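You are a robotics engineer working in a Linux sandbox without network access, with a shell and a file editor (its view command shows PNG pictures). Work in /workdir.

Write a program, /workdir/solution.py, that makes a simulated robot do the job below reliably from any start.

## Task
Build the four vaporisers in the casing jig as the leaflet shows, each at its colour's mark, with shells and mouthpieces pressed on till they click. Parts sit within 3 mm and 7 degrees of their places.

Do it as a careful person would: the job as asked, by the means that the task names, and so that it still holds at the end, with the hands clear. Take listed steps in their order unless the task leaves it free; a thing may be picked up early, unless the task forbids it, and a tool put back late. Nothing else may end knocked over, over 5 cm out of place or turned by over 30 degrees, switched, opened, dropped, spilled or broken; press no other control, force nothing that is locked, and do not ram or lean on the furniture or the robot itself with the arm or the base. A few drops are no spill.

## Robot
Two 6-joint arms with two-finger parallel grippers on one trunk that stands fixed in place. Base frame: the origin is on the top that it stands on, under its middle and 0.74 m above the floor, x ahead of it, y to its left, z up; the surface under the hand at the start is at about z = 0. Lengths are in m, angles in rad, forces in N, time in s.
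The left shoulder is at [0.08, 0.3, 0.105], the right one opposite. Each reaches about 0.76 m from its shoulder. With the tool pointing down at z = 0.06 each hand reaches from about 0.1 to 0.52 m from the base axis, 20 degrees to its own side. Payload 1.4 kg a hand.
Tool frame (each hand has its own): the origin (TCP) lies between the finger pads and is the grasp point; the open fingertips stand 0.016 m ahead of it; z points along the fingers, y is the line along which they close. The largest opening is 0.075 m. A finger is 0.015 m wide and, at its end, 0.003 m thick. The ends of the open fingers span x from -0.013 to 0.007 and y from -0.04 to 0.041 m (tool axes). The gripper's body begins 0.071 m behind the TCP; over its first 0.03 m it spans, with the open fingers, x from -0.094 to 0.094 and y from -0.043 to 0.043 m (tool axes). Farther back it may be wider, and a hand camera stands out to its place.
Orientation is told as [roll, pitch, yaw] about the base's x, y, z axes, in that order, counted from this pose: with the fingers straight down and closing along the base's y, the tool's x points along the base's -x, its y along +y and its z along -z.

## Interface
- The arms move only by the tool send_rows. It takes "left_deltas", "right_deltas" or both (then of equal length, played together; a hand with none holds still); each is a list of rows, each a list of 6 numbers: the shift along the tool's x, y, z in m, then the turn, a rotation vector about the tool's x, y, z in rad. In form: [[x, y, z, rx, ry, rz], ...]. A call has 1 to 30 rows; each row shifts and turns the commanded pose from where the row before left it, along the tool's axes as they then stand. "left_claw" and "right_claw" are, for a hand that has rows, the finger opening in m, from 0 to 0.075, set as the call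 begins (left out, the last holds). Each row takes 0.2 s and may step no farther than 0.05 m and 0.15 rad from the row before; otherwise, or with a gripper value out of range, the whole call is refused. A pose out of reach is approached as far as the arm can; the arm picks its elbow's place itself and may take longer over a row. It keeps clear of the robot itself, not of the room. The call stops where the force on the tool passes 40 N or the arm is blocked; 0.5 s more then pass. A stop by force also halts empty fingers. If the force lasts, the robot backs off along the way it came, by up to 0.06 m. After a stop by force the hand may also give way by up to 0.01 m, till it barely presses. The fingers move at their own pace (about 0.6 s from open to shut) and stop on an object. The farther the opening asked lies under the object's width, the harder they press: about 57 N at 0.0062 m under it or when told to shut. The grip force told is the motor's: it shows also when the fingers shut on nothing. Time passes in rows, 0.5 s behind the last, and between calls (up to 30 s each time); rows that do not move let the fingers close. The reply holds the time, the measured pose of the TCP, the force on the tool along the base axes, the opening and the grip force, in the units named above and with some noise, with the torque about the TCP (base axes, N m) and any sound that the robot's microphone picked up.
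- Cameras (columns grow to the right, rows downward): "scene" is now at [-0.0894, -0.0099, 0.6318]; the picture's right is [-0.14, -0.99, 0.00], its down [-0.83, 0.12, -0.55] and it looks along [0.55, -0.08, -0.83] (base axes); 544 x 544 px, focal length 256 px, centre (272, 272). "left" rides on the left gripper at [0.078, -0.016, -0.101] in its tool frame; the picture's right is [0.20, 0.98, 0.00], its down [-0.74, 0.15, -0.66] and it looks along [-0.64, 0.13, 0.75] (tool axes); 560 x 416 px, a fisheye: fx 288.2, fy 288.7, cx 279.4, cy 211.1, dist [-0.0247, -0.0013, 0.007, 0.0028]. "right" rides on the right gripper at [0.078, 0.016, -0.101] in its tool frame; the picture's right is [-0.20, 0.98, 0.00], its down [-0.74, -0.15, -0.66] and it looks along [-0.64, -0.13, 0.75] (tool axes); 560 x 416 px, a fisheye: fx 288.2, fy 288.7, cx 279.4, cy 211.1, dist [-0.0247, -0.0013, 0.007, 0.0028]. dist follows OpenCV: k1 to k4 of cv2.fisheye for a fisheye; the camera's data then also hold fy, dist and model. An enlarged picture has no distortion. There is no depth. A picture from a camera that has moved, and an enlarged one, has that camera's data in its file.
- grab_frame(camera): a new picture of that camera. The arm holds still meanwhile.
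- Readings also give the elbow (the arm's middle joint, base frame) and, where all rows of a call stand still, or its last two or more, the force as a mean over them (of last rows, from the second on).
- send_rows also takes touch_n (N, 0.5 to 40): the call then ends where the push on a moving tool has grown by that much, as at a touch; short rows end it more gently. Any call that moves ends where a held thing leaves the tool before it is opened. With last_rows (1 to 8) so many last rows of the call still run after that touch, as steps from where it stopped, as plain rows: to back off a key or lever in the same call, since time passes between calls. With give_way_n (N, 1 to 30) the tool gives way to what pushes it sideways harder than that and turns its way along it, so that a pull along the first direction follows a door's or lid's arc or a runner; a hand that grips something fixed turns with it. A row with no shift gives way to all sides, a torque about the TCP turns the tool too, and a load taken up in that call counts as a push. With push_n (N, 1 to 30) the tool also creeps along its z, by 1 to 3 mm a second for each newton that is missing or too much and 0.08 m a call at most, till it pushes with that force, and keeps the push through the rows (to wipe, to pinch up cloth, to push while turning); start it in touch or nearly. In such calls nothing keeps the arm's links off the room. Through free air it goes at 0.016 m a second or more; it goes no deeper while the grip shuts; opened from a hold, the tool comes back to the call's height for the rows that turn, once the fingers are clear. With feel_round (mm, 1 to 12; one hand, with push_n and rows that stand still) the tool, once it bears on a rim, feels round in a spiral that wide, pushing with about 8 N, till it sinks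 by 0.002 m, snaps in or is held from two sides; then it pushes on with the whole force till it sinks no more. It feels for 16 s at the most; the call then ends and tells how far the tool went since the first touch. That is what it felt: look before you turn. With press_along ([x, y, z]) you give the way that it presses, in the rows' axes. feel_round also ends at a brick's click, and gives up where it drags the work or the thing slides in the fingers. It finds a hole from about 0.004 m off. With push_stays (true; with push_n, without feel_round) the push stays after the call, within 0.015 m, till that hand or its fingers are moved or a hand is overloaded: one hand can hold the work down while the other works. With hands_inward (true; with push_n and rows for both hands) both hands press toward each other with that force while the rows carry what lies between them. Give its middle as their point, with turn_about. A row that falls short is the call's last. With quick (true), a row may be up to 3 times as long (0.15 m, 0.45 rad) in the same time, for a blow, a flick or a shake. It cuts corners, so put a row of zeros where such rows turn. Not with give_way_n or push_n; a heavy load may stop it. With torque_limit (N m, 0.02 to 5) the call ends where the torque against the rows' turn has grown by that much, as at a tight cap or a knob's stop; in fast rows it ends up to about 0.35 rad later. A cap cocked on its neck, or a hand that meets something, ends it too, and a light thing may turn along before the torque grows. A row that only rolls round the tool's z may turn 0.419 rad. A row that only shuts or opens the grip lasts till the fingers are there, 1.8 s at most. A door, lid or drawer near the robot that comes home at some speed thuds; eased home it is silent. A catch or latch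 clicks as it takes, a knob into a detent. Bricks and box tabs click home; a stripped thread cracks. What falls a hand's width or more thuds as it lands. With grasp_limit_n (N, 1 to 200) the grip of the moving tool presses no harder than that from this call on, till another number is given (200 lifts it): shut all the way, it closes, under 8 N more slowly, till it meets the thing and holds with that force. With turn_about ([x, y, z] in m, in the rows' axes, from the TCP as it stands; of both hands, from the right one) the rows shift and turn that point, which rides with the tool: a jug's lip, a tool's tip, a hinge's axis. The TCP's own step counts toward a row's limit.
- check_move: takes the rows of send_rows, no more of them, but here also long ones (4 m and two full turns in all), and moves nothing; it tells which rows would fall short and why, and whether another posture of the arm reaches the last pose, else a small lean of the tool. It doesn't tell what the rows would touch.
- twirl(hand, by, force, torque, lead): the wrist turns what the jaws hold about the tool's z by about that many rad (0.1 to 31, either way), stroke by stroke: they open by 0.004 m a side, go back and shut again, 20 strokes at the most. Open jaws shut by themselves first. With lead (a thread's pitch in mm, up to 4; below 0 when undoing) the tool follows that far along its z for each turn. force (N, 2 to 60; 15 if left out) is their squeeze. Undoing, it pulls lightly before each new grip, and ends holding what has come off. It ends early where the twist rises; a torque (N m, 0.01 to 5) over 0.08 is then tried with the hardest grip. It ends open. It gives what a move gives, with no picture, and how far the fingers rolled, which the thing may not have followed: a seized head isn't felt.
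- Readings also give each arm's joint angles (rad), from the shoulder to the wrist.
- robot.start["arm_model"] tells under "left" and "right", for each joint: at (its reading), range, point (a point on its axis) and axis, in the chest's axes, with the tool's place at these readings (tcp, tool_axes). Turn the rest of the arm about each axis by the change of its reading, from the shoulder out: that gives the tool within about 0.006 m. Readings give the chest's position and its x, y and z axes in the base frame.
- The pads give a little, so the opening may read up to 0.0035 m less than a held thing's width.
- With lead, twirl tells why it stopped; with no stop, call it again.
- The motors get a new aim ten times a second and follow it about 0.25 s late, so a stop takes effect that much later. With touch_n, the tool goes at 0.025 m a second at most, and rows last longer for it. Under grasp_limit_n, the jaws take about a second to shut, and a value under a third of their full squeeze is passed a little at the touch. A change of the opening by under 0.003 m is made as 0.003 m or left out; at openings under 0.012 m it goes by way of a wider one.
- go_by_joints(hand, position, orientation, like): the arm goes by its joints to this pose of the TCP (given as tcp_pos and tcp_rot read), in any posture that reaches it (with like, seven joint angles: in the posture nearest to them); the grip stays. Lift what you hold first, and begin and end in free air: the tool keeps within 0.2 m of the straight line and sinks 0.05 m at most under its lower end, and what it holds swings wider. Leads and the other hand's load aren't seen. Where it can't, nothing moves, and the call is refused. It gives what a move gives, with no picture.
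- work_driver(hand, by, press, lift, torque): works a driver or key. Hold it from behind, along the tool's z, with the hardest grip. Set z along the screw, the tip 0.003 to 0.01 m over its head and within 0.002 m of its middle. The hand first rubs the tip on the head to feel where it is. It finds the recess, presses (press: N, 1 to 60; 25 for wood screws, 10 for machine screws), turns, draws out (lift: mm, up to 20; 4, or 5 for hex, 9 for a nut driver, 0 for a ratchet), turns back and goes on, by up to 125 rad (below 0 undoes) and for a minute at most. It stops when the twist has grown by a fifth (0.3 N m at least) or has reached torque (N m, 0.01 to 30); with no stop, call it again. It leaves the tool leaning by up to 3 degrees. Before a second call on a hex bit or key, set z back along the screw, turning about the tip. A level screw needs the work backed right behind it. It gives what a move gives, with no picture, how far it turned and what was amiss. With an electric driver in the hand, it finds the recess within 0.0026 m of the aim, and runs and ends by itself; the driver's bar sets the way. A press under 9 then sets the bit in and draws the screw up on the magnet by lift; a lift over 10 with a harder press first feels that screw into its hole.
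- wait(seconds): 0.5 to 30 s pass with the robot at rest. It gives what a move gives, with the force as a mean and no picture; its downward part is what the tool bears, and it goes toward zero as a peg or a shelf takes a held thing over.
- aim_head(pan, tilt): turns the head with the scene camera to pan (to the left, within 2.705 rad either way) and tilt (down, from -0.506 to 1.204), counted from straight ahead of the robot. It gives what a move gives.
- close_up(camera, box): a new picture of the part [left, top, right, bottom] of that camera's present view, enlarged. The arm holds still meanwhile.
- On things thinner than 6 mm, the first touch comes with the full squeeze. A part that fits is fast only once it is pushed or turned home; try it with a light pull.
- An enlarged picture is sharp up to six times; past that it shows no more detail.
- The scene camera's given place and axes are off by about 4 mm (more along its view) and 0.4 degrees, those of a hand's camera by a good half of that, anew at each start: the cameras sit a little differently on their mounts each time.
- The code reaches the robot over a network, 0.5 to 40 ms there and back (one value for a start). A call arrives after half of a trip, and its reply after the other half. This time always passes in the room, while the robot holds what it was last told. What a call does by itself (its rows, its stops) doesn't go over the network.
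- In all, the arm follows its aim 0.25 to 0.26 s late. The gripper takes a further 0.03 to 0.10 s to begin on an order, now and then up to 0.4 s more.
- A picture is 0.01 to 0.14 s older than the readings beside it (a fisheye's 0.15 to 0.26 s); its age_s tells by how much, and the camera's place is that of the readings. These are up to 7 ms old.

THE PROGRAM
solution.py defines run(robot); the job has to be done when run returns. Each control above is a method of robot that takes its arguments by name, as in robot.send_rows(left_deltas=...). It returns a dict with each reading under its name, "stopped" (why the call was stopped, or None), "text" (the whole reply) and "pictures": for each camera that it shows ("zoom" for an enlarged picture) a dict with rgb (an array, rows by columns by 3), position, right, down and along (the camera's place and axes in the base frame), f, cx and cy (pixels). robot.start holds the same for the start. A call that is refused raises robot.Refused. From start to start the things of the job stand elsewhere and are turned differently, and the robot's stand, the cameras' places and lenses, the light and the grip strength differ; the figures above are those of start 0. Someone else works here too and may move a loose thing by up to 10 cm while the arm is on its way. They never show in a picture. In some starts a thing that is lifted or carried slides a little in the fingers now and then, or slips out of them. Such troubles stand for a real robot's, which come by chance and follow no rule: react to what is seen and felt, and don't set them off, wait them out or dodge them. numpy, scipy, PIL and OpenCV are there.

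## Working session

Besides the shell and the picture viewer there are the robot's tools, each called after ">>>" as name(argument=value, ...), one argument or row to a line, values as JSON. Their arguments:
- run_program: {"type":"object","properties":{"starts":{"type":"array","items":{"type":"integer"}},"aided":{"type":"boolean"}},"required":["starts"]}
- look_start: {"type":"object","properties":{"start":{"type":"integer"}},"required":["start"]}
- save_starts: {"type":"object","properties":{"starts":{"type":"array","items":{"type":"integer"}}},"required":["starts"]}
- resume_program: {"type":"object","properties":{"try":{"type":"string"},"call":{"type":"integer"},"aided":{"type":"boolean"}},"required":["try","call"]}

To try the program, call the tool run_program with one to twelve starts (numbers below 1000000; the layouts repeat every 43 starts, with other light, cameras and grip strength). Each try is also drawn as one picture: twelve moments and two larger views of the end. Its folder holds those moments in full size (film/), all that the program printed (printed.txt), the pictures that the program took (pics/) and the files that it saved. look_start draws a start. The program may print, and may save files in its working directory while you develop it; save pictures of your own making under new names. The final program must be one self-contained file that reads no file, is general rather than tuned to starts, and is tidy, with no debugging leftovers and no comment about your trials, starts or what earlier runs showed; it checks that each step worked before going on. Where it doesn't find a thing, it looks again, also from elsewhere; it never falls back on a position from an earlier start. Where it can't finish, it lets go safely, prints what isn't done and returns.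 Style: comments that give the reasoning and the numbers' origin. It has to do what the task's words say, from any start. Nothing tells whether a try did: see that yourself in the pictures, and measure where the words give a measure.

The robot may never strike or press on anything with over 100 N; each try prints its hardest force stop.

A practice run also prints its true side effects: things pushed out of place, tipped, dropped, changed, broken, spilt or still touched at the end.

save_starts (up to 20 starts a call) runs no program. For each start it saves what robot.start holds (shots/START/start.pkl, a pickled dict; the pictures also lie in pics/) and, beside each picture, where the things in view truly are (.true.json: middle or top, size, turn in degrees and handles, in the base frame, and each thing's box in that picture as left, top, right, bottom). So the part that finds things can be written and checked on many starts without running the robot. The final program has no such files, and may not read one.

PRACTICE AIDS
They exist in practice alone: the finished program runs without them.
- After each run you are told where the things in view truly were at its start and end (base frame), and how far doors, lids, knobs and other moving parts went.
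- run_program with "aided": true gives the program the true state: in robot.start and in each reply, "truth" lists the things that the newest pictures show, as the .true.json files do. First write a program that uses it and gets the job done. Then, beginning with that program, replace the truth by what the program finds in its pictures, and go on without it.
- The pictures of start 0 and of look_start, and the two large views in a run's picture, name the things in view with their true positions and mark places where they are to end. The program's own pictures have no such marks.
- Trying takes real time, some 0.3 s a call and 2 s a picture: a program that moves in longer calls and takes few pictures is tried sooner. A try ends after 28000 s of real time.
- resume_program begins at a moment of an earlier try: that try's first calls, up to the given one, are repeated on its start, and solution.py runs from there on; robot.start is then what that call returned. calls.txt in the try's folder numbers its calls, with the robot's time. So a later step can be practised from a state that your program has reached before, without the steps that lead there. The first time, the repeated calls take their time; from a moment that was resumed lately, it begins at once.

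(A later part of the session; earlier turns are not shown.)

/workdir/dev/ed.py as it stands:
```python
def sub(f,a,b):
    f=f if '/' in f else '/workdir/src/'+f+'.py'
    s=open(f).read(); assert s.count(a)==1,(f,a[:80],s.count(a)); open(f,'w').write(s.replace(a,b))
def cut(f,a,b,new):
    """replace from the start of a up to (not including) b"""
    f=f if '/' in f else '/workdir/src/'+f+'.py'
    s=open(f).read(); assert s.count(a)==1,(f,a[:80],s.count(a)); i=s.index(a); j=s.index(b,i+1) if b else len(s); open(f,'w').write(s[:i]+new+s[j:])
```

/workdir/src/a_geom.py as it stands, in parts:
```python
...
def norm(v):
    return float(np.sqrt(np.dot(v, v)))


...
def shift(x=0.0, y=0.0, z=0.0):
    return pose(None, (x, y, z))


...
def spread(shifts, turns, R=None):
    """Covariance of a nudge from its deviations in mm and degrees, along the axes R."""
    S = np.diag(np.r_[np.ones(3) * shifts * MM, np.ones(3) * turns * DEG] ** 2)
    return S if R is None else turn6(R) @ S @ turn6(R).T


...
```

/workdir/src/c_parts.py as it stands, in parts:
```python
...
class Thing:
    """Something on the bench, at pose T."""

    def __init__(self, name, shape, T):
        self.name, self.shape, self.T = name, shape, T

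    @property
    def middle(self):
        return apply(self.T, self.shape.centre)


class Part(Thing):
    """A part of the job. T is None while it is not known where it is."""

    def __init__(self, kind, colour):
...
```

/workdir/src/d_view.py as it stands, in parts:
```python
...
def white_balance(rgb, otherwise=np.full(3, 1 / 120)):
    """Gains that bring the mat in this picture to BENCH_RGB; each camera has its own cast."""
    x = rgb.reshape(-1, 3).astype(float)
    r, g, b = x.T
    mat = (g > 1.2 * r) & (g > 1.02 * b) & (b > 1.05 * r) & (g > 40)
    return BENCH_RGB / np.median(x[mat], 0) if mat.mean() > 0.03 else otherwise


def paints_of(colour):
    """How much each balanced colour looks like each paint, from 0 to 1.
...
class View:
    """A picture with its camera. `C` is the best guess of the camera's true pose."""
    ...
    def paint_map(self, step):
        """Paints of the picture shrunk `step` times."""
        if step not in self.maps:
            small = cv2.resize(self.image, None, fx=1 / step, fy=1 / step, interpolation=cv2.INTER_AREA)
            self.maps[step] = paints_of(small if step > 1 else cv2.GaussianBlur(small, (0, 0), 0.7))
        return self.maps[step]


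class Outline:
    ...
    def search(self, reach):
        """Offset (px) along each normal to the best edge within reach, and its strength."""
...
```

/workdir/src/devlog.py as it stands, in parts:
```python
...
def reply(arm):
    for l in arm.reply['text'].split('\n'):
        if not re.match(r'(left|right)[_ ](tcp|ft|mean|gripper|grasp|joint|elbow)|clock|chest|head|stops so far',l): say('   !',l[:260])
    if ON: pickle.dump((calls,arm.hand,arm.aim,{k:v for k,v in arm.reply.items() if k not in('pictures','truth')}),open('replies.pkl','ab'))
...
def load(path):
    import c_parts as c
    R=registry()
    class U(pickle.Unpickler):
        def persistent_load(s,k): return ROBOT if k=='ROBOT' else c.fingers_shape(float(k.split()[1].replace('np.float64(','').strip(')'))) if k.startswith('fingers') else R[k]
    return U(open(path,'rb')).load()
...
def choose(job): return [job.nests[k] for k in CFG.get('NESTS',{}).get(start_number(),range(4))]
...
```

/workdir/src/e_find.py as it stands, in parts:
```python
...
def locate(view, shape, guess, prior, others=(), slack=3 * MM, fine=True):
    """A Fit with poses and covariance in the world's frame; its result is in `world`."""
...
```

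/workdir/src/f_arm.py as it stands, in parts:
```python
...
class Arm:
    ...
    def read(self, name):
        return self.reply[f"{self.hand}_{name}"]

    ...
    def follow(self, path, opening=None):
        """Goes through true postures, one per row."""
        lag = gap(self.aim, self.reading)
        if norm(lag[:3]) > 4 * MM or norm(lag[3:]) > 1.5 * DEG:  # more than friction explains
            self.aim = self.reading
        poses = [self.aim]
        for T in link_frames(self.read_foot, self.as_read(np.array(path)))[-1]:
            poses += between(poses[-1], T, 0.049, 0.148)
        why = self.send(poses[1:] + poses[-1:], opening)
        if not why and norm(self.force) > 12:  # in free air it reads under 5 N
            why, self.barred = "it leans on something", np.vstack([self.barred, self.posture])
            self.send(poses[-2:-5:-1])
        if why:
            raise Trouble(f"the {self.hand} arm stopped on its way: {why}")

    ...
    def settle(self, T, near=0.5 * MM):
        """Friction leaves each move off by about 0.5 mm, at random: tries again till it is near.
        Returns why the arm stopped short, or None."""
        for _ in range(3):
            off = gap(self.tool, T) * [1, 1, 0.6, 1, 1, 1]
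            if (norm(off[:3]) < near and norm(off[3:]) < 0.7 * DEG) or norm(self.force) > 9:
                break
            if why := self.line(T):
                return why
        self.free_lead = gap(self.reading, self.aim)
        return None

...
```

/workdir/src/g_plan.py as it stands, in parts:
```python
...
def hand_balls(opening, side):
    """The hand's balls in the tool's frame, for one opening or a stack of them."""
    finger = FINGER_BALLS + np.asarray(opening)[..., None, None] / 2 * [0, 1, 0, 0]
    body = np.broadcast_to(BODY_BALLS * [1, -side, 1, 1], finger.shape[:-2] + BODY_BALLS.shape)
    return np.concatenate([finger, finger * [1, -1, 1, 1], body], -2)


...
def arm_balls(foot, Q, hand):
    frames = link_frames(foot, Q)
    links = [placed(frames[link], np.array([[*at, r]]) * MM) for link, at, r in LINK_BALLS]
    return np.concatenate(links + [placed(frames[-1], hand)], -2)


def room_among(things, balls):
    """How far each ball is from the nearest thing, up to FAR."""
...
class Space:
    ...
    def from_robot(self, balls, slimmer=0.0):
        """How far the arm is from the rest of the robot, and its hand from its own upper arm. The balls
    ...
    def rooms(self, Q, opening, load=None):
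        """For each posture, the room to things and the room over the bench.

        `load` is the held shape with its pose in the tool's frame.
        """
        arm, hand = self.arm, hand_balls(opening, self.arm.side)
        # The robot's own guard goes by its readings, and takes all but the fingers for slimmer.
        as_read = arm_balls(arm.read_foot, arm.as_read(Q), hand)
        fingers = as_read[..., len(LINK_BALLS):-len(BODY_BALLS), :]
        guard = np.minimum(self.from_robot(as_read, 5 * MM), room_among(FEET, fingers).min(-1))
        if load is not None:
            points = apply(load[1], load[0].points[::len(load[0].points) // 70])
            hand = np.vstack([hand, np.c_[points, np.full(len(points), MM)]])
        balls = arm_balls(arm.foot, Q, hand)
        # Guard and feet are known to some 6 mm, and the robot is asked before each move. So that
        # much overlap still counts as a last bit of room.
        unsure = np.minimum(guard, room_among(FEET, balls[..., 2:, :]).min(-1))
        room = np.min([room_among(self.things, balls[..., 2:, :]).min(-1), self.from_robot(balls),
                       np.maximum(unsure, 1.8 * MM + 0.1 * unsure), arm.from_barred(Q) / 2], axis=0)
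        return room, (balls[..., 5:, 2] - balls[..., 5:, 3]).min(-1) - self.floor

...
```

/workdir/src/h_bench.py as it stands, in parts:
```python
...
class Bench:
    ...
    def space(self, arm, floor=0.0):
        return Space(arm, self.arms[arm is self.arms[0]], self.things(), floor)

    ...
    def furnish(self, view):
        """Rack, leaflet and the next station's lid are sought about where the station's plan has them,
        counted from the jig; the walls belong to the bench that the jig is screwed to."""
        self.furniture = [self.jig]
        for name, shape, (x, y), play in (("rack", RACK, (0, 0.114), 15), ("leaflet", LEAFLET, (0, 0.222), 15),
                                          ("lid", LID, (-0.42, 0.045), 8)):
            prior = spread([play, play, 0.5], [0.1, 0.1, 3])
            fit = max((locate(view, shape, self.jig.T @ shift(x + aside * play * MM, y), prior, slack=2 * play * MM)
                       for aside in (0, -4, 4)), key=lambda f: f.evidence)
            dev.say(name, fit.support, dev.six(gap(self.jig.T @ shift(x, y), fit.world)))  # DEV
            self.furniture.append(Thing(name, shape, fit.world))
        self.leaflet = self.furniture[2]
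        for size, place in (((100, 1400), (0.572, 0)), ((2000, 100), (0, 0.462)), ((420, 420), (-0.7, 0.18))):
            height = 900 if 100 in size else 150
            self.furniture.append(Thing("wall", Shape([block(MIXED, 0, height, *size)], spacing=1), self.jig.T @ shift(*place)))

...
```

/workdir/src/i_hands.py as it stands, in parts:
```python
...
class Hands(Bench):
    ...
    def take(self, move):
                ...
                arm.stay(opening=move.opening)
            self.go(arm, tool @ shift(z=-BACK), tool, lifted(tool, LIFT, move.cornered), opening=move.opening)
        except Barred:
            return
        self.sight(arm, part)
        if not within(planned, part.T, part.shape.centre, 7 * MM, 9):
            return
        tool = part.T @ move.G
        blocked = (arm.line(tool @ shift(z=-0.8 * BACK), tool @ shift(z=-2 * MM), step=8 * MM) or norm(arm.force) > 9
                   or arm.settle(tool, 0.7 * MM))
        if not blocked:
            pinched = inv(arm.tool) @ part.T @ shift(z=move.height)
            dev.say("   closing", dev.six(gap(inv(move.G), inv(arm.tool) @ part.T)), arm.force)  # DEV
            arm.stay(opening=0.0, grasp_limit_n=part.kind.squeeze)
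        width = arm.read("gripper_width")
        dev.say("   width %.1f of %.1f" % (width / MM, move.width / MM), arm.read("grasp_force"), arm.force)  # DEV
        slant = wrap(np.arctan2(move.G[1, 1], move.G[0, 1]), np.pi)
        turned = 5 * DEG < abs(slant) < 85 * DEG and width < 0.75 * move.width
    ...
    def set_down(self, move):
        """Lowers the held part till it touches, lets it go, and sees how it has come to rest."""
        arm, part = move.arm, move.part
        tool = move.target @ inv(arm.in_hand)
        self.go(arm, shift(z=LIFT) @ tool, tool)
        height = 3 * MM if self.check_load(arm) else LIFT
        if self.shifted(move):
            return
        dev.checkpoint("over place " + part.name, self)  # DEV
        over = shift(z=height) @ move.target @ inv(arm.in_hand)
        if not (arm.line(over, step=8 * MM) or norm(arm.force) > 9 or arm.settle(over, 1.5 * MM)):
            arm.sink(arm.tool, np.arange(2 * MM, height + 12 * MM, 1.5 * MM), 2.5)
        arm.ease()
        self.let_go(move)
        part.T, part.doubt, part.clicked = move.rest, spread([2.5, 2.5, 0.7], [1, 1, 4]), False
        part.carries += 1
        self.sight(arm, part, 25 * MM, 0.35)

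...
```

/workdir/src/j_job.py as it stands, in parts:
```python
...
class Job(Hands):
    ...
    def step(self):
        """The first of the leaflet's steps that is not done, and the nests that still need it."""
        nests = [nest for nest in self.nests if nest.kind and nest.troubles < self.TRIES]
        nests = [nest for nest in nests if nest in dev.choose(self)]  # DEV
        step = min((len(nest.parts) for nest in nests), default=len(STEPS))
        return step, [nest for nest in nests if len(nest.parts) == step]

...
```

```bash
cd /workdir && grep -l "leant" runs/0[23]*/dev.txt | xargs grep -H "leant" | cut -c1-150; cd /tmp/x_start23 && cat > /tmp/lean.py <<'E'
import sys,pickle; sys.path[:0]=['/workdir/src','/workdir/dev']
import devlog as dev
from j_job import *
d='/workdir/runs/032_start68/'
job=dev.load(d+'ck0521.pkl')[0]; arm=job.arms[0]
f=open(d+'replies.pkl','rb'); R=[]
while True:
    try: R.append(pickle.load(f))
    except EOFError: break
for calls,hand,aim,r in R:
    if 521<calls<530:
        print(calls,hand,r['text'][:0],r['stopped'],r['left_tcp_pos'],r['left_elbow'],r['left_ft_force'],r['left_joint angles'],r['right_joint angles'])
        if r['stopped']:
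            arm.reply=r; Q=arm.posture; print(Q,arm.errors[:6],arm.errors[6:12]/DEG); sp=job.space(arm); print('rooms',sp.rooms(Q,0.05))
            b=arm_balls(arm.foot,Q,hand_balls(0.05,1))
            D=cdist(b[:,:3],sp.robot[:,:3])-sp.robot[:,3]-b[:,3:]
            for i in range(2,13): print(i,(b[i]*1e3).round(),'robot %.0f'%(D[i].min()*1e3),D[i].argmin(),(sp.robot[D[i].argmin()]*1e3).round(),'things %.0f'%(room_among(sp.things,b[i:i+1])[0]*1e3))
            print('hand',D[13:].min()*1e3,room_among(sp.things,b[13:]).min()*1e3)
            print(r['text'])
print(job.jig.T[:3,3],[ (p.name,(p.middle*1e3).round()) for p in job.parts if p.name=='purple shell'])
E
python3 /tmp/lean.py; sed -n 520,528p /workdir/runs/032_start68/calls.txt
```

```text
runs/021_start6/dev.txt:1387 2386    ! the left forearm leant on something, up to 11 N
runs/021_start6/dev.txt:1388 2387    ! the left forearm leant on something, up to 15 N
runs/021_start6/dev.txt:1389 2389    ! the left forearm leant on something, up to 20 N
runs/021_start6/dev.txt:1390 2390    ! the left forearm leant on something, up to 8 N
runs/021_start6/dev.txt:1391 2392    ! the left forearm leant on something, up to 6 N
runs/021_start7/dev.txt: 210  380    ! the left forearm leant on something, up to 7 N
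runs/021_start7/dev.txt: 211  381    ! the left forearm leant on something, up to 9 N
runs/021_start7/dev.txt: 212  384    ! the left forearm leant on something, up to 5 N
runs/031_start50/dev.txt: 236  371    ! the left forearm leant on something, up to 4 N
runs/031_start50/dev.txt: 237  372    ! the left forearm leant on something, up to 12 N
runs/031_start50/dev.txt: 238  373    ! the left forearm leant on something, up to 12 N
runs/031_start50/dev.txt: 239  374    ! the left forearm leant on something, up to 7 N
runs/032_start68/dev.txt: 726 1251    ! the left forearm leant on something, up to 10 N
522 left  None [0.3451, 0.2963, 0.4896] [-0.035, 0.3001, 0.342] [-0.2, 0.8, -0.2] [0.0, -0.452, 0.0, 1.3, 0.791, 1.541, -0.019] [0.248, -0.106, 0.0, 1.97, 1.1, 1.628, 0.164]
524 right  None [0.3451, 0.2963, 0.4896] [-0.035, 0.3001, 0.342] [-0.3, 0.0, -1.0] [0.0, -0.452, 0.0, 1.3, 0.791, 1.541, -0.019] [-0.012, -0.445, 0.0, 1.288, 0.904, 1.567, -0.094]
526 left  stopped in row 17 (left hand): the arm was blocked; the commanded pose is now the measured one [0.5723, 0.1057, 0.136] [0.285, 0.263, 0.267] [-0.1, 0.4, -0.8] [0.164, 0.909, 0.0, 0.635, 1.246, 1.148, 1.433] [-0.012, -0.447, 0.0, 1.292, 0.902, 1.567, -0.094]
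[-0.16  0.92  0.64  1.35  0.39 -1.45] [ 0.02  0.01 -0.    0.   -0.   -0.  ] [-0.    0.04 -0.03  5.88 -1.48 -1.18]
rooms (np.float64(0.016690579521635232), np.float64(0.09626786451727183))
2 [179. 293. 162.  40.] robot 84 1 [ 60. 300.  39.  47.] things 40
3 [216. 286. 192.  45.] robot 127 1 [ 60. 300.  39.  47.] things 17
4 [263. 279. 228.  48.] robot 183 1 [ 60. 300.  39.  47.] things 30
5 [309. 271. 264.  55.] robot 235 1 [ 60. 300.  39.  47.] things 40
6 [328. 268. 319.  50.] robot 292 1 [ 60. 300.  39.  47.] things 40
7 [397. 256. 322.  47.] robot 347 0 [ 60. 228.  39.  47.] things 40
8 [471. 244. 324.  43.] robot 411 0 [ 60. 228.  39.  47.] things 40
9 [554. 230. 322.  54.] robot 469 0 [ 60. 228.  39.  47.] things 40
10 [602. 222. 278.  34.] robot 512 0 [ 60. 228.  39.  47.] things 40
11 [640. 216. 267.  31.] robot 546 0 [ 60. 228.  39.  47.] things 40
12 [569. 230. 262.  34.] robot 475 0 [ 60. 228.  39.  47.] things 40
hand 434.80966508784155 36.94379387310708
clock: 726.2
left_tcp_pos: [0.5723, 0.1057, 0.136]
left_tcp_rot: [-0.429, 0.34, 1.119]
left_ft_force: [-0.1, 0.4, -0.8]
left_ft_torque: [0.01, 0.01, 0.02]
left_gripper_width: 0.0519
left_grasp_force: 0.0
left_joint angles: [0.164, 0.909, 0.0, 0.635, 1.246, 1.148, 1.433]
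left_elbow: [0.285, 0.263, 0.267]
right_tcp_pos: [0.3382, -0.3069, 0.4655]
right_tcp_rot: [-0.483, -1.372, 0.483]
right_ft_force: [0.0, 0.5, -0.2]
right_ft_torque: [0.0, -0.02, 0.0]
right_gripper_width: 0.0517
right_grasp_force: 0.1
right_joint angles: [-0.012, -0.447, 0.0, 1.292, 0.902, 1.567, -0.094]
right_elbow: [-0.034, -0.299, 0.343]
left joints allow a turn about the tool's z of: [0.175, -0.524]
the left forearm leant on something, up to 10 N
chest position: [-0.0001, -0.0003, 0.1048]
chest axes: [[1.0, 0.0, 0.0], [0.0, 1.0, 0.0], [0.0, 0.0, 1.0]]
head pan, tilt: [0.0, 1.049]
stops so far: 1
stopped in row 17 (left hand): the arm was blocked; the commanded pose is now the measured one
528 left  None [0.3403, 0.2963, 0.4931] [-0.0379, 0.2997, 0.341] [0.4, 0.8, 1.7] [-0.003, -0.466, 0.0, 1.3, 0.789, 1.539, -0.016] [-0.012, -0.447, 0.0, 1.292, 0.902, 1.567, -0.094]
[ 0.31 -0.2   0.  ] [('purple shell', array([562., 111.,  12.]))]
520 708.7 s send_rows
521 708.7 s close_up
522 715.8 s send_rows
523 715.8 s check_move
524 718.5 s send_rows
525 722.4 s check_move
526 726.2 s send_rows
527 726.3 s check_move
528 730.0 s send_rows
```

```bash
cd /workdir && sed -n 84,112p src/c_parts.py; ls runs/032_start68/film runs/032_start68/pics | head -n 30; awk '$1>=222 && $1<=245' runs/031_start50/dev.txt | cut -c1-170 | grep -v sink
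```

```text
JIG = jig_shape()

# Sections through a finger: z, x from, x to, inner and outer face counted from the opening.
FINGER = [(16, -7.2, 5.5, -0.1, 2.8), (-11.1, -30.9, 5.2, 0.85, 7.9), (-46, -62.3, 4.9, 3.0, 22.8),
          (-56, -94, 4.9, 3.5, 26), (-75, -94, 4.9, 3.5, 26)]


def fingers_shape(opening):
    """The gripper as its own camera sees it, in the tool's frame."""
    pieces = [filler(-100, -71, 112, 90, x=-38)]
    for side in (1, -1):
        cuts = [np.array([(x, side * (opening / MM / 2 + y), z) for x in (x0, x1) for y in (y0, y1)]) * MM
                for z, x0, x1, y0, y1 in FINGER]
        pieces += [Piece(BLACK, *cuts[:2]), Piece(BLACK, *cuts[1:3]), Piece(MIXED, *cuts[2:], rough=True)]
    shape = Shape(pieces); shape.opening = float(opening); return shape  # DEV
    return Shape(pieces)


RACK = Shape([block(BLACK, 0, 4, 244, 40)]
             + [block(BLACK, 4, 20, 42, 28, 3, x=(k - 1.5) * PITCH) for k in range(4)], spacing=3 * MM)
LEAFLET = Shape([Piece(WHITE, ring(0, 424, 190, y=95), ring(258, 424, 4, y=152))], spacing=6 * MM)
LID_HANDLE = block(BLUE, 90, 111.3, 15.3, 55.2, 4)
LID = Shape([LID_HANDLE, filler(0, 92, 118, 200)], spacing=6 * MM)
POLE_FOOT = Shape([block(MIXED, 0, 45, 110, 110, 54)], spacing=1)
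ARM_FOOT = Shape([block(MIXED, 0, 135, 72, 72, 30, x=4)], spacing=1)
UPPER_ARM = Shape([block(MIXED, 10, 300, 80, 80, 15)], spacing=1)
runs/032_start68/film:
00_0s.png
01_61s.png
02_119s.png
03_170s.png
04_251s.png
05_378s.png
06_593s.png
07_731s.png
08_888s.png
09_1008s.png
10_1256s.png
11_1396s.png

runs/032_start68/pics:
000_left.json
000_left.png
000_right.json
000_right.png
000_scene.json
000_scene.png
001_zoom.json
001_zoom.png
003_zoom.json
003_zoom.png
007_scene.json
007_scene.png
008_zoom.json
008_zoom.png
009_zoom.json
 234  369    #37 blue end cap sup 0.98 n 228
 234  369    sharp 0.84 surprise 1.2 (-1.3 -0.4 -0.7)mm (0.4 0.4 -0.2)deg
 236  371    ! the left forearm leant on something, up to 4 N
 237  372    ! the left forearm leant on something, up to 12 N
 238  373    ! the left forearm leant on something, up to 12 N
 238  373    closing (0.7 0.3 0.2)mm (0.0 0.0 -0.2)deg [ 0.7 -0.6  2.4]
 239  374    ! the left forearm leant on something, up to 7 N
 239  374    width 22.8 of 24.0 51.2 [0.58 0.04 0.81]
 240  377    in hand (-0.6 0.2 -0.1)mm (0.2 -0.1 0.3)deg step (-0.6 0.2 -0.1)mm (0.2 -0.1 0.3)deg sharp 0.77
 240  377    #38 held sup 0.90 n 207
 240  378    carry 19 rows, top 157
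 245  385    in hand (-0.8 0.2 0.0)mm (0.1 -0.6 0.4)deg step (-0.3 0.0 0.2)mm (-0.1 -0.5 0.1)deg sharp 0.81
 245  385    #39 held sup 0.89 n 205
 245  385    CK 180 over place blue end cap 523 MB
```

View /workdir/runs/032_start68/film.png

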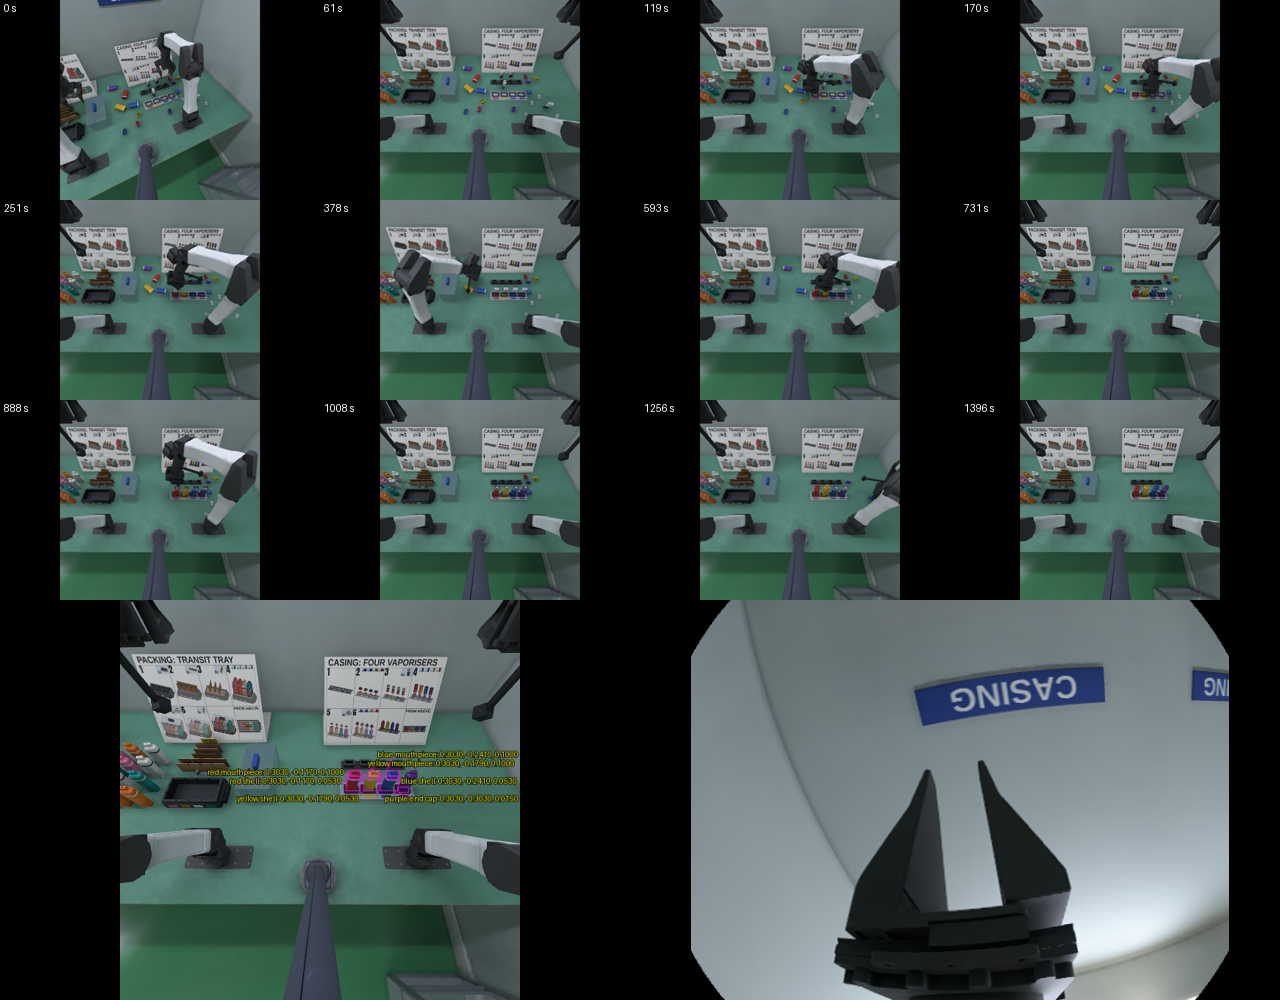

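```bash
cd /tmp/x_start23 && cat > /tmp/leaf2.py <<'E'
import sys,pickle,glob,json; sys.path[:0]=['/workdir/src','/workdir/dev']
import devlog as dev
from j_job import *
ims=[]
for d in sorted(glob.glob('/workdir/runs/03[0-2]_start*')):
    job=dev.load(sorted(glob.glob(d+'/ck*.pkl'))[0])[0]
    p=sorted(glob.glob(d+'/pics/*_scene.png'))[1]; pic=json.load(open(p[:-3]+'json')); pic['rgb']=cv2.imread(p)[...,::-1]
    v=View(pic,white_balance(pic['rgb'][200:350,200:350]))
    fits=[locate(v,LEAFLET,job.jig.T@shift(x,0.222),spread([30,20,0.5],[0.1,0.1,3]),slack=40*MM) for x in (-0.6,-0.65,-0.7)]
    f=max(fits,key=lambda f:f.evidence); M=inv(job.jig.T)@f.world; L=inv(job.jig.T)@job.leaflet.T
    print(d[-7:],'%.2f %d'%(f.support,f.count),(M[:3,3]*1e3).round(),'%.1f'%(np.arctan2(M[1,0],M[0,0])/DEG),'own',(L[:2,3]*1e3).round(),'jig y %.2f'%job.jig.T[1,3])
E
python3 /tmp/leaf2.py; cat > /tmp/lean2.py <<'E'
import sys,pickle,glob; sys.path[:0]=['/workdir/src','/workdir/dev']
import devlog as dev
from j_job import *
for d in ('/workdir/runs/031_start50/','/workdir/runs/021_start6/','/workdir/runs/021_start7/'):
  f=open(d+'replies.pkl','rb'); R=[]
  while True:
    try: R.append(pickle.load(f))
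    except EOFError: break
  L=[x for x in R if 'leant' in x[3]['text']]
  ck=[c for c in sorted(glob.glob(d+'ck*.pkl')) if int(c[-8:-4])>L[0][0]][0]
  job=dev.load(ck)[0]; arm=job.arms[0]
  for calls,hand,aim,r in L[1:3]:
    arm.reply=r; Q=arm.posture; sp=job.space(arm)
    b=arm_balls(arm.foot,Q,hand_balls(r['left_gripper_width'],1))
    D=cdist(b[:,:3],sp.robot[:,:3])-sp.robot[:,3]-b[:,3:]; F=cdist(b[:,:3],b[:5,:3])-b[:5,3]-b[:,3:]
    print(d[-12:],calls,Q,r['left_tcp_pos'],re.search(r'up to \d+',r['text'])[0],'rooms',np.round(sp.rooms(Q,r['left_gripper_width']),4))
    print('   robot',(D.min(1)[5:13]*1e3).round(),'body',(D.min(1)[-13:]*1e3).round()); print('   fold',(F.min(1)[7:13]*1e3).round(),'body',(F.min(1)[-13:]*1e3).round(),'things',(room_among(sp.things,b[2:13])*1e3).round())
E
python3 /tmp/lean2.py
```

```text
start20 0.83 344 [-642.  230.    0.] -0.6 own [  1. 222.] jig y -0.06
start21 0.81 389 [-642.  232.    1.] -0.1 own [ 70. 220.] jig y -0.01
start22 0.75 270 [-637.  225.   -0.] -0.1 own [ -0. 221.] jig y 0.03
start23 0.62 389 [-650.  234.    1.] 0.7 own [  1. 221.] jig y -0.06
start24 0.93 390 [-640.  234.   -0.] 0.6 own [  4. 221.] jig y -0.42
start25 0.71 389 [-642.  232.    0.] -0.2 own [ 24. 224.] jig y -0.21
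start26 0.78 389 [-644.  230.    0.] -0.1 own [  1. 221.] jig y -0.06
start27 0.54 389 [-647.  234.    0.] 0.9 own [  2. 222.] jig y -0.21
start23 0.60 389 [-650.  234.    0.] 0.6 own [  1. 221.] jig y -0.06
start43 0.82 389 [-639.  230.   -0.] -0.5 own [-16. 223.] jig y -0.05
start44 0.57 384 [-646.  231.    0.] 0.2 own [  1. 222.] jig y -0.02
start45 0.55 303 [-645.  230.    0.] -0.1 own [ -0. 221.] jig y 0.04
start47 0.60 318 [-650.  233.    0.] 0.3 own [  0. 222.] jig y -0.01
start48 0.85 389 [-640.  230.   -0.] -0.6 own [  3. 221.] jig y -0.21
start50 0.68 359 [-646.  231.    0.] 0.1 own [  8. 221.] jig y 0.09
start54 0.77 363 [-645.  231.    1.] 0.1 own [ -5. 223.] jig y -0.01
start52 0.59 361 [-650.  233.    1.] 0.5 own [ -0. 222.] jig y -0.01
start53 0.55 292 [-645.  230.    0.] -0.2 own [  0. 221.] jig y 0.04
start55 0.76 275 [-640.  227.    1.] 0.2 own [ -1. 221.] jig y 0.09
start56 0.63 389 [-646.  231.    0.] 0.1 own [  1. 221.] jig y -0.11
start57 0.49 321 [-653.  236.    0.] -0.3 own [ -2. 222.] jig y 0.09
start58 0.68 246 [-644.  231.    1.] 0.0 own [-21. 225.] jig y 0.09
start61 0.95 390 [-638.  232.   -0.] 0.0 own [  3. 221.] jig y -0.41
start62 0.70 390 [-644.  230.    0.] -0.0 own [  3. 222.] jig y -0.32
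start66 0.68 339 [-645.  232.    0.] -0.1 own [  1. 221.] jig y -0.06
start68 0.72 389 [-638.  233.    0.] -0.4 own [ 23. 225.] jig y -0.20
031_start50/ 173 [ 0.66 -0.12  2.54  1.07  0.24 -0.65] [0.1678, 0.3016, 0.0191] up to 12 rooms [0. 0.]
   robot [226. 255. 215. 180. 143. 135. 146. 109.] body [ 51.  74.  97.  44.  68.  92.  46.  69.  93.  77.  95. 101. 108.]
   fold [  4.  54.  90. 112. 135.  76.] body [60. 74. 92. 34. 52. 72. 12. 33. 56. 52. 40. 43. 49.] things [40. 40. 40. 40. 40. 40. 40. 40. 30.  2. 40.]
031_start50/ 174 [ 0.66 -0.12  2.54  1.07  0.24 -0.65] [0.1678, 0.3016, 0.0192] up to 12 rooms [0. 0.]
   robot [226. 255. 215. 180. 143. 135. 146. 109.] body [ 51.  74.  97.  45.  68.  92.  46.  69.  93.  77.  95. 101. 108.]
   fold [  4.  54.  90. 112. 135.  76.] body [60. 74. 92. 34. 52. 72. 12. 33. 56. 52. 40. 43. 49.] things [40. 40. 40. 40. 40. 40. 40. 40. 30.  3. 40.]
/021_start6/ 834 [-0.16  0.62  1.49  1.28  0.13 -0.56] [0.375, 0.1994, 0.027] up to 15 rooms [-0.    0.01]
   robot [230. 291. 305. 333. 360. 378. 401. 344.] body [328. 337. 347. 302. 311. 322. 275. 285. 297. 317. 282. 263. 240.]
   fold [ 54. 115. 176. 231. 271. 195.] body [240. 251. 263. 214. 226. 239. 188. 201. 215. 200. 176. 159. 143.] things [40. 40. 40. 40. 40. 40. 40. 40. 36. -0. 40.]
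/021_start6/ 835 [-0.16  0.64  1.49  1.28  0.13 -0.55] [0.3755, 0.1995, 0.0222] up to 20 rooms [-0.  0.]
   robot [230. 290. 305. 334. 360. 378. 402. 344.] body [329. 338. 348. 302. 312. 323. 276. 286. 297. 318. 282. 263. 240.]
   fold [ 55. 115. 177. 232. 271. 195.] body [241. 251. 263. 215. 226. 239. 189. 201. 216. 200. 176. 160. 143.] things [40. 40. 40. 40. 40. 40. 40. 40. 31. -5. 40.]
/021_start7/ 143 [ 0.67 -0.13  2.54  1.08  0.24 -0.65] [0.168, 0.3012, 0.0193] up to 9 rooms [0. 0.]
   robot [225. 254. 212. 177. 139. 129. 140. 104.] body [ 45.  67.  90.  38.  61.  85.  39.  62.  86.  71.  90.  95. 102.]
   fold [  4.  54.  90. 112. 136.  76.] body [60. 75. 92. 35. 52. 72. 12. 33. 56. 52. 40. 43. 49.] things [40. 40. 40. 40. 40. 40. 40. 40. 30.  3. 40.]
/021_start7/ 144 [ 0.66 -0.18  2.48  1.2   0.23 -0.65] [0.1676, 0.3009, 0.0434] up to 5 rooms [0.02 0.03]
   robot [218. 257. 221. 190. 157. 143. 150. 121.] body [ 53.  73.  95.  49.  70.  92.  53.  74.  96.  85. 105. 112. 120.]
   fold [  8.  61. 103. 118. 139.  83.] body [56. 71. 89. 33. 50. 71. 14. 34. 57. 57. 46. 47. 54.] things [40. 40. 40. 40. 40. 40. 40. 40. 40. 26. 40.]
```

```bash
cd /workdir && grep -n "force) > 9\|force) > 12" src/*.py | cut -c1-170; python3 - <<'E'
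import sys; sys.path.insert(0,'/workdir/dev')
from ed import *
sub('d_view','''            self.maps[step] = paints_of(small if step > 1 else cv2.GaussianBlur(small, (0, 0), 0.7))
''','''            small = small if step > 1 else cv2.GaussianBlur(small, (0, 0), 0.7)
            self.maps[step] = np.empty(small.shape[:2] + (LIGHT + 1,), np.float32)
            for top in range(0, len(small), 64):  # in strips, to spare memory
                self.maps[step][top:top + 64] = paints_of(small[top:top + 64])
''')
sub('f_arm','''    @property
    def foot(self):
''','''    @property
    def leans(self):
        """Whether the hand, or by the robot's word a link, bears on something. In free air the force reads under 5 N."""
        return norm(self.force) > 9 or "leant on" in self.reply["text"]

    @property
    def foot(self):
''')
sub('f_arm','''0.7 * DEG) or norm(self.force) > 9:''','''0.7 * DEG) or self.leans:''')
sub('f_arm','''norm(self.force) > 12:  # in free air it reads under 5 N''','''norm(self.force) > 12:  # a long move leaves more friction in the reading''')
sub('i_hands','''step=8 * MM) or norm(arm.force) > 9
''','''step=8 * MM) or arm.leans
''')
sub('i_hands','''step=8 * MM) or norm(arm.force) > 9 or''','''step=8 * MM) or arm.leans or''')
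sub('g_plan','''        room = np.min([room_among(self.things, balls[..., 2:, :]).min(-1), self.from_robot(balls),
''','''        stout = balls.copy()  # the camera guides the hand; the links behind it are known to 10 mm only
        stout[..., :len(LINK_BALLS), 3] += 10 * MM
        room = np.min([room_among(self.things, stout[..., 2:, :]).min(-1), self.from_robot(balls),
''')
sub('h_bench','''counted from the jig; the walls belong to the bench that the jig is screwed to."""''','''counted from the jig. The walls and the rest of the next station, with its own leaflet, are just kept clear of."""''')
sub('h_bench','''        for size, place in (((100, 1400)''','''        self.furniture.append(Thing("wall", LEAFLET, self.jig.T @ shift(-0.635, 0.222)))
        for size, place in (((100, 1400)''')
E
cd /tmp/x_start23; export OMP_NUM_THREADS=1 OPENBLAS_NUM_THREADS=1; cat > /tmp/t3.py <<'E'
import sys,glob; sys.path[:0]=['/workdir/src','/workdir/dev']
import devlog as dev
from j_job import *
for ck in ('031_start50/ck0161.pkl','032_start68/ck0521.pkl'):
    job=dev.load('/workdir/runs/'+ck)[0]; job.furniture.append(Thing("wall", LEAFLET, job.jig.T @ shift(-0.635, 0.222)))
    if '68' in ck[:11]: print('room at the stop',job.space(job.arms[0]).rooms(np.array([-0.16,0.92,0.64,1.35,0.39,-1.45]),0.05))
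    m=job.choose(job.step()[1])[0]; print(m.part.name,m.arm.hand,m.cost,m.width,np.degrees(np.arccos(-m.G[2,2])),m.part.middle)
E
python3 /tmp/t3.py
```

```text
src/f_arm.py:260:        if not why and norm(self.force) > 12:  # in free air it reads under 5 N
src/f_arm.py:314:            if (norm(off[:3]) < near and norm(off[3:]) < 0.7 * DEG) or norm(self.force) > 9:
src/i_hands.py:119:        blocked = (arm.line(tool @ shift(z=-0.8 * BACK), tool @ shift(z=-2 * MM), step=8 * MM) or norm(arm.force) > 9
src/i_hands.py:164:        if not (arm.line(over, step=8 * MM) or norm(arm.force) > 9 or arm.settle(over, 1.5 * MM)):
blue end cap left 1.1566826167086666 0.024 11.999999999999988 [0.17 0.29 0.01]
room at the stop (np.float64(-0.005335089020501577), np.float64(0.09616815398238629))
purple shell left 8.068457685082224 0.038871430796396496 90.0 [0.56 0.11 0.01]
```

```bash
cd /workdir && cp -r src hist/src_0240 && python3 dev/build.py && cp solution.py hist/solution_0240.py && cat dev/build.py && sed -n 1,60p solution.py && grep -nE "dev\.|DEV|open\(|pickle|/workdir|truth" solution.py; grep -niE "\b(start [0-9]+|trial|tries showed|earlier run|runs?\b|practice|layout)" solution.py | cut -c1-150
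```

```text
2744 lines; longest 130
"""build.py [out]: joins src/ into one file"""
import sys,glob,re,os,ast
out=sys.argv[1] if len(sys.argv)>1 else '/workdir/solution.py'
parts=[]
for f in sorted(glob.glob('/workdir/src/?_*.py')):
    parts.append(''.join(l for l in open(f) if not l.rstrip().endswith('# DEV')).strip('\n'))
text='\n\n\n'.join(parts)+'\n'
text=re.sub(r'\n{4,}','\n\n\n',text)
ast.parse(text); assert not re.search(r'\bdev\.|DEV',text)
open(out,'w').write(text); print(len(text.split('\n')),'lines; longest',max(map(len,text.split('\n'))))
"""Builds the four vaporisers in the casing jig, in the leaflet's order: end caps, cores, shells, top seals
and mouthpieces, each step in all four nests before the next.

The parts fit to about 1 mm, while the arms' readings are several mm and degrees off. So every thing has a
3-D model that is fitted to the edges in the pictures: the scene camera tells what lies where, and a hand's
camera sees the held part and what it goes onto in one picture, so that the arm's errors drop out. Each
grip and each built part is checked; after any trouble the program takes stock anew and plans from there.
"""
import functools
import itertools
import re

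import cv2
import numpy as np
from scipy.sparse.csgraph import dijkstra
from scipy.spatial import ConvexHull
from scipy.spatial.distance import cdist
from scipy.spatial.transform import Rotation

# ---------------------------------------------------------------------------
# Geometry. Poses are 4x4 matrices; lengths in m, angles in rad.
# ---------------------------------------------------------------------------
MM = 0.001
DEG = np.pi / 180
UP = np.array([0.0, 0.0, 1.0])
DOWN = np.diag([-1.0, 1.0, -1.0])  # the tool's axes at roll = pitch = yaw = 0


def norm(v):
    return float(np.sqrt(np.dot(v, v)))


def unit(v):
    return v / (np.linalg.norm(v, axis=-1, keepdims=True) + 1e-12)


def wrap(angle, period=2 * np.pi):
    return (angle + period / 2) % period - period / 2


def skew(v):
    return np.array([[0, -v[2], v[1]], [v[2], 0, -v[0]], [-v[1], v[0], 0]])


def rot(v):
    """Rotation matrix of a rotation vector."""
    return cv2.Rodrigues(np.array(v, float))[0]


def rotvec(R):
    return Rotation.from_matrix(R).as_rotvec()


def rx(a):
    c, s = np.cos(a), np.sin(a)
    return np.array([[1, 0, 0], [0, c, -s], [0, s, c]])


def ry(a):
    c, s = np.cos(a), np.sin(a)
298:    """x runs from the red to the purple nest, y away from the marks; z = 0 is the bench.
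532:        run = unit(view.project(P + 1e-4 * shape.tangents[chosen] @ T[:3, :3].T) - uv)
533:        normal = run[:, ::-1] * (1, -1)
982:    def run(self, missing, known=()):
2090:        for part in search.run(parts, [part for part in self.parts if part.T is not None]):
2740:def run(robot):
```

```bash
cd /workdir && sed -n 1,83p src/c_parts.py && python3 - <<'E'
import ast,collections,re
src=open('/workdir/solution.py').read(); t=ast.parse(src)
names=collections.Counter(re.findall(r'[A-Za-z_]\w*',src))
defs=[n.name for n in ast.walk(t) if isinstance(n,(ast.FunctionDef,ast.ClassDef))]
tops=[x.id for n in t.body if isinstance(n,ast.Assign) for tt in n.targets for x in ast.walk(tt) if isinstance(x,ast.Name)]
attrs={x.attr for x in ast.walk(t) if isinstance(x,ast.Attribute) and isinstance(x.ctx,ast.Store)}
loads={x.attr for x in ast.walk(t) if isinstance(x,ast.Attribute) and isinstance(x.ctx,ast.Load)}
print('unused',[d for d in defs+tops if names[d]<2],'attrs never read',attrs-loads)
for f in ast.walk(t):
    if isinstance(f,ast.FunctionDef):
        st={x.id for x in ast.walk(f) if isinstance(x,ast.Name) and isinstance(x.ctx,ast.Store)}|{a.arg for a in f.args.args}
        ld={x.id for x in ast.walk(f) if isinstance(x,ast.Name) and isinstance(x.ctx,ast.Load)}
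        u=st-ld-{'_','self'}
        if u: print(f.name,u)
print([ (i+1,len(l)) for i,l in enumerate(src.split('\n')) if len(l)>125])
E
```

```text
from b_shape import *  # DEV

# ---------------------------------------------------------------------------
# The things of the job. Sizes are in mm, measured from their outlines in enlarged pictures.
# A part's origin is the middle of its underside as built, z up, x along its length.
# ---------------------------------------------------------------------------
BODY = (38, 24, 9)  # length, width and corner radius of cap, shell and mouthpiece
BORE = (33.9, 19.8, 7)  # the shell's inside
SPIGOT = (33.6, 19.5, 6.7)  # what cap and mouthpiece push into the shell
BOSS = (16, 9.6, 2.9)  # on top of the seal
LENGTH, BAND = 73.2, 64.5  # of the shell, and the middle of its white band


def inset(outline, by):
    return tuple(size - k * by for size, k in zip(outline, (2, 2, 1)))


def cap_shape(paint):
    return Shape([Piece(paint, ring(0, *inset(BODY, 0.7)), ring(0.6, *BODY), ring(9.9, *BODY)),
                  Piece(paint, ring(9.9, *SPIGOT), ring(15.9, *SPIGOT), ring(17.4, *inset(SPIGOT, 1))),
                  hollow(paint, 17.4, 29, 14, 1.8, deep=1.4)])


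def shell_shape(paint):
    return Shape([block(paint, 0, BAND - 2.6, *BODY), block(WHITE, BAND - 2.6, BAND + 2.6, *BODY),
                  block(paint, BAND + 2.6, LENGTH, *BODY),
                  hollow(paint, LENGTH, *BORE, deep=0.8), hollow(paint, 0, *BORE, facing=-1, deep=0.8)])


@functools.lru_cache
def open_shell(paint):
    """The shell as a tube, through whose mouth the seal can be seen."""
    rings = [ring(z, *outline)[np.arange(28) % 7 % 2 == 0] for z in (0, LENGTH) for outline in (BODY, BORE)]
    return Shape([Piece(paint, *(r[[k - 1, k]] for r in rings), rough=True) for k in range(16)], spacing=1)


def mouthpiece_shape(paint):
    root, tip = (23.6, 11.1, 5), (22.8, 10.5, 5)
    return Shape([Piece(paint, ring(0, *inset(SPIGOT, 1.1)), ring(1.1, *SPIGOT), ring(5, *SPIGOT)),
                  Piece(paint, ring(5, *BODY), ring(12.7, *BODY), ring(19.3, *root)),
                  Piece(paint, ring(19.3, *root), ring(30.1, *tip), ring(31.5, *inset(tip, 1.4))),
                  hollow(paint, 0, 26, 13, 4, facing=-1), hollow(BLACK, 31.5, 8.1, 2.8, 1.3)])


def core_shape(_):
    """Battery towards -x, circuit board towards +x, pad and pin on top. The cell between
    battery and pad mirrors whatever is near, so it has no paint."""
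    pad, battery = (31.5, 18.4, 8), (21.3, 13.1, 1.6)
    return Shape([Piece(WHITE, ring(38, *pad), ring(69.6, *pad), ring(70.5, *inset(pad, 0.9))),
                  Piece(BLUE, ring(3.4, *inset(battery, 1), x=-1.7), ring(4.4, *battery, x=-1.7),
                        ring(20.5, *battery, x=-1.7), ring(21.5, *inset(battery, 1), x=-1.7)),
                  filler(21.5, 38, 21.8, 13, 6, x=-1.1), block(BLACK, 0, 38, 1, 12.1, x=12.2),
                  block(WHITE, 70.5, 80, 2.3, 2.3, 1.1), hollow(WHITE, 70.5, 9.2, 9.2, 4.5)])


def seal_shape(_):
    return Shape([block(WHITE, 0, 2.9, 32.2, 18.4, 6.8),
                  Piece(WHITE, ring(2.9, *BOSS), ring(13.1, *BOSS), ring(13.6, *inset(BOSS, 0.5))),
                  hollow(BLACK, 13.6, 3.4, 3.4, 1.65)], spacing=1.5 * MM)


@functools.lru_cache
def squeezed_seal(axis, width):
    """A seal that is gripped by its boss gives all over, by as much as the boss does."""
    scale = np.where(np.arange(3) == axis, min(width / MM / BOSS[axis], 1), 1)
    return Shape([piece.scaled(scale) for piece in seal_shape(WHITE).pieces], spacing=1.5 * MM)


PITCH = 62  # from nest to nest
PLATE = 6  # the jig's top
NEST = 5.9  # a nest's rim over the plate


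def jig_shape():
    """x runs from the red to the purple nest, y away from the marks; z = 0 is the bench.
    The plate's sides mirror the mat, so only its top has edges."""
    pieces = [block(WHITE, PLATE - 0.1, PLATE, 263.2, 71.5, y=-6.05), filler(0, PLATE - 0.1, 263.2, 71.5, y=-6.05)]
    for k, colour in enumerate(COLOURS):
        x = (k - 1.5) * PITCH
        pieces += [block(BLACK, PLATE, PLATE + NEST, 52.1, 38.05, 4.3, x=x),
                   filler(PLATE + NEST, PLATE + NEST + 0.05, 41, 27, 10, x=x),
                   block(colour, PLATE - 0.1, PLATE + 0.05, 36, 12.9, x=x, y=-30.5)]
    return Shape(pieces, spacing=3 * MM)
unused ['__len__'] attrs never read set()
slide {'spread_px'}
[(622, 127), (745, 126), (908, 126), (1423, 130), (1475, 127), (1476, 126), (2061, 128), (2157, 127), (2612, 130)]
```

```bash
cd /workdir && grep -n "spread_px" -r src/ && sed -n '/def slide/,/^    def /p' src/d_view.py
```

```text
src/d_view.py:184:    def slide(self, reach, spread_px=None):
    def slide(self, reach, spread_px=None):
        """The shift of the whole outline (px) that suits the paint maps best, and how well."""
        step = int(np.clip(round(reach / 16), 1, 6))
        maps = self.view.paint_map(step)
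        use = np.flatnonzero(self.sign)[::max(1, len(self) // 120)]
        k = np.arange(-(reach // step), reach // step + 1, dtype=np.int32)
        du, dv = (g.ravel() for g in np.meshgrid(k, k))
        score = 0
        for way in (-1, 1):
            u, v = np.round((self.uv[use] + 0.5) / step - 0.5 + way * 1.6 * self.normal[use]).astype(np.int32).T
            values = maps[np.clip(v[:, None] + dv, 0, maps.shape[0] - 1),
                          np.clip(u[:, None] + du, 0, maps.shape[1] - 1), self.key[use, None]]
            score = score - way * self.sign[use, None] * values
        score = np.clip(score, -1, 1).mean(0)
        best = (score - 0.05 * (du * du + dv * dv) * (step / reach) ** 2).argmax()
        return np.array([du[best], dv[best]]) * step, score[best]


def colour_shown(view, shape, T, others):
    """How much of a shape's colour the picture shows where it should; 1 if little of it is in sight."""
    uv = view.project(apply(T, shape.corners))
    grid = np.stack(np.meshgrid(*np.linspace(uv.min(0), uv.max(0), 24).T), -1)
    rays = view.rays(grid.reshape(-1, 2))
    depth, piece = shape.hit(T, rays)
    coloured = np.array([p.paint in COLOURS and not p.dark for p in shape.pieces])
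    use = np.flatnonzero(np.isfinite(depth) & coloured[piece] & view.inside(grid).ravel())
    for other, pose_ in others:
        if len(use) >= 60:
            use = use[other.hit(pose_, rays[use])[0] > depth[use] - MM]
    return paints_of(view.sample(grid)).reshape(len(rays), -1)[use, shape.paints[piece[use]]].mean() if len(use) >= 60 else 1.0


class Fit:
    """Pose T of a shape in the camera's frame, from a guess with covariance `prior`.

    `support` is the share of its outline that is found on an edge and `sharpness` the share found
    to within 0.3 mm; `info` is what the picture alone tells about the pose (inverse covariance),
    `count` the number of points in view, `evidence` how many more of them fit than would by chance.
    """

    # Filled in by whoever knows the camera's pose: the pose in the world's frame, its covariance,
    # how many standard deviations it lies from the guess, and for a core how well it faces.
    world, doubt, surprise, mark = None, None, 0.0, 0.0

    def __init__(self, view, shape, guess, prior, others=(), slack=3 * MM, start=None, fine=True):grep: src/__pycache__/d_view.cpython-313.pyc: binary file matches
```

```bash
cd /workdir && wc -l solution.py src/*.py && cat dev/build.py && free -m && nproc
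```

```text
  2743 solution.py
   121 src/a_geom.py
   104 src/b_shape.py
   189 src/c_parts.py
   295 src/d_view.py
   109 src/devlog.py
   306 src/e_find.py
   396 src/f_arm.py
   486 src/g_plan.py
   336 src/h_bench.py
   404 src/i_hands.py
   171 src/j_job.py
  5660 total
"""build.py [out]: joins src/ into one file"""
import sys,glob,re,os,ast
out=sys.argv[1] if len(sys.argv)>1 else '/workdir/solution.py'
parts=[]
for f in sorted(glob.glob('/workdir/src/?_*.py')):
    parts.append(''.join(l for l in open(f) if not l.rstrip().endswith('# DEV')).strip('\n'))
text='\n\n\n'.join(parts)+'\n'
text=re.sub(r'\n{4,}','\n\n\n',text)
ast.parse(text); assert not re.search(r'\bdev\.|DEV',text)
open(out,'w').write(text); print(len(text.split('\n')),'lines; longest',max(map(len,text.split('\n'))))
               total        used        free      shared  buff/cache   available
Mem:            3984         396        3122          13         752        3587
Swap:              0           0           0
2
```

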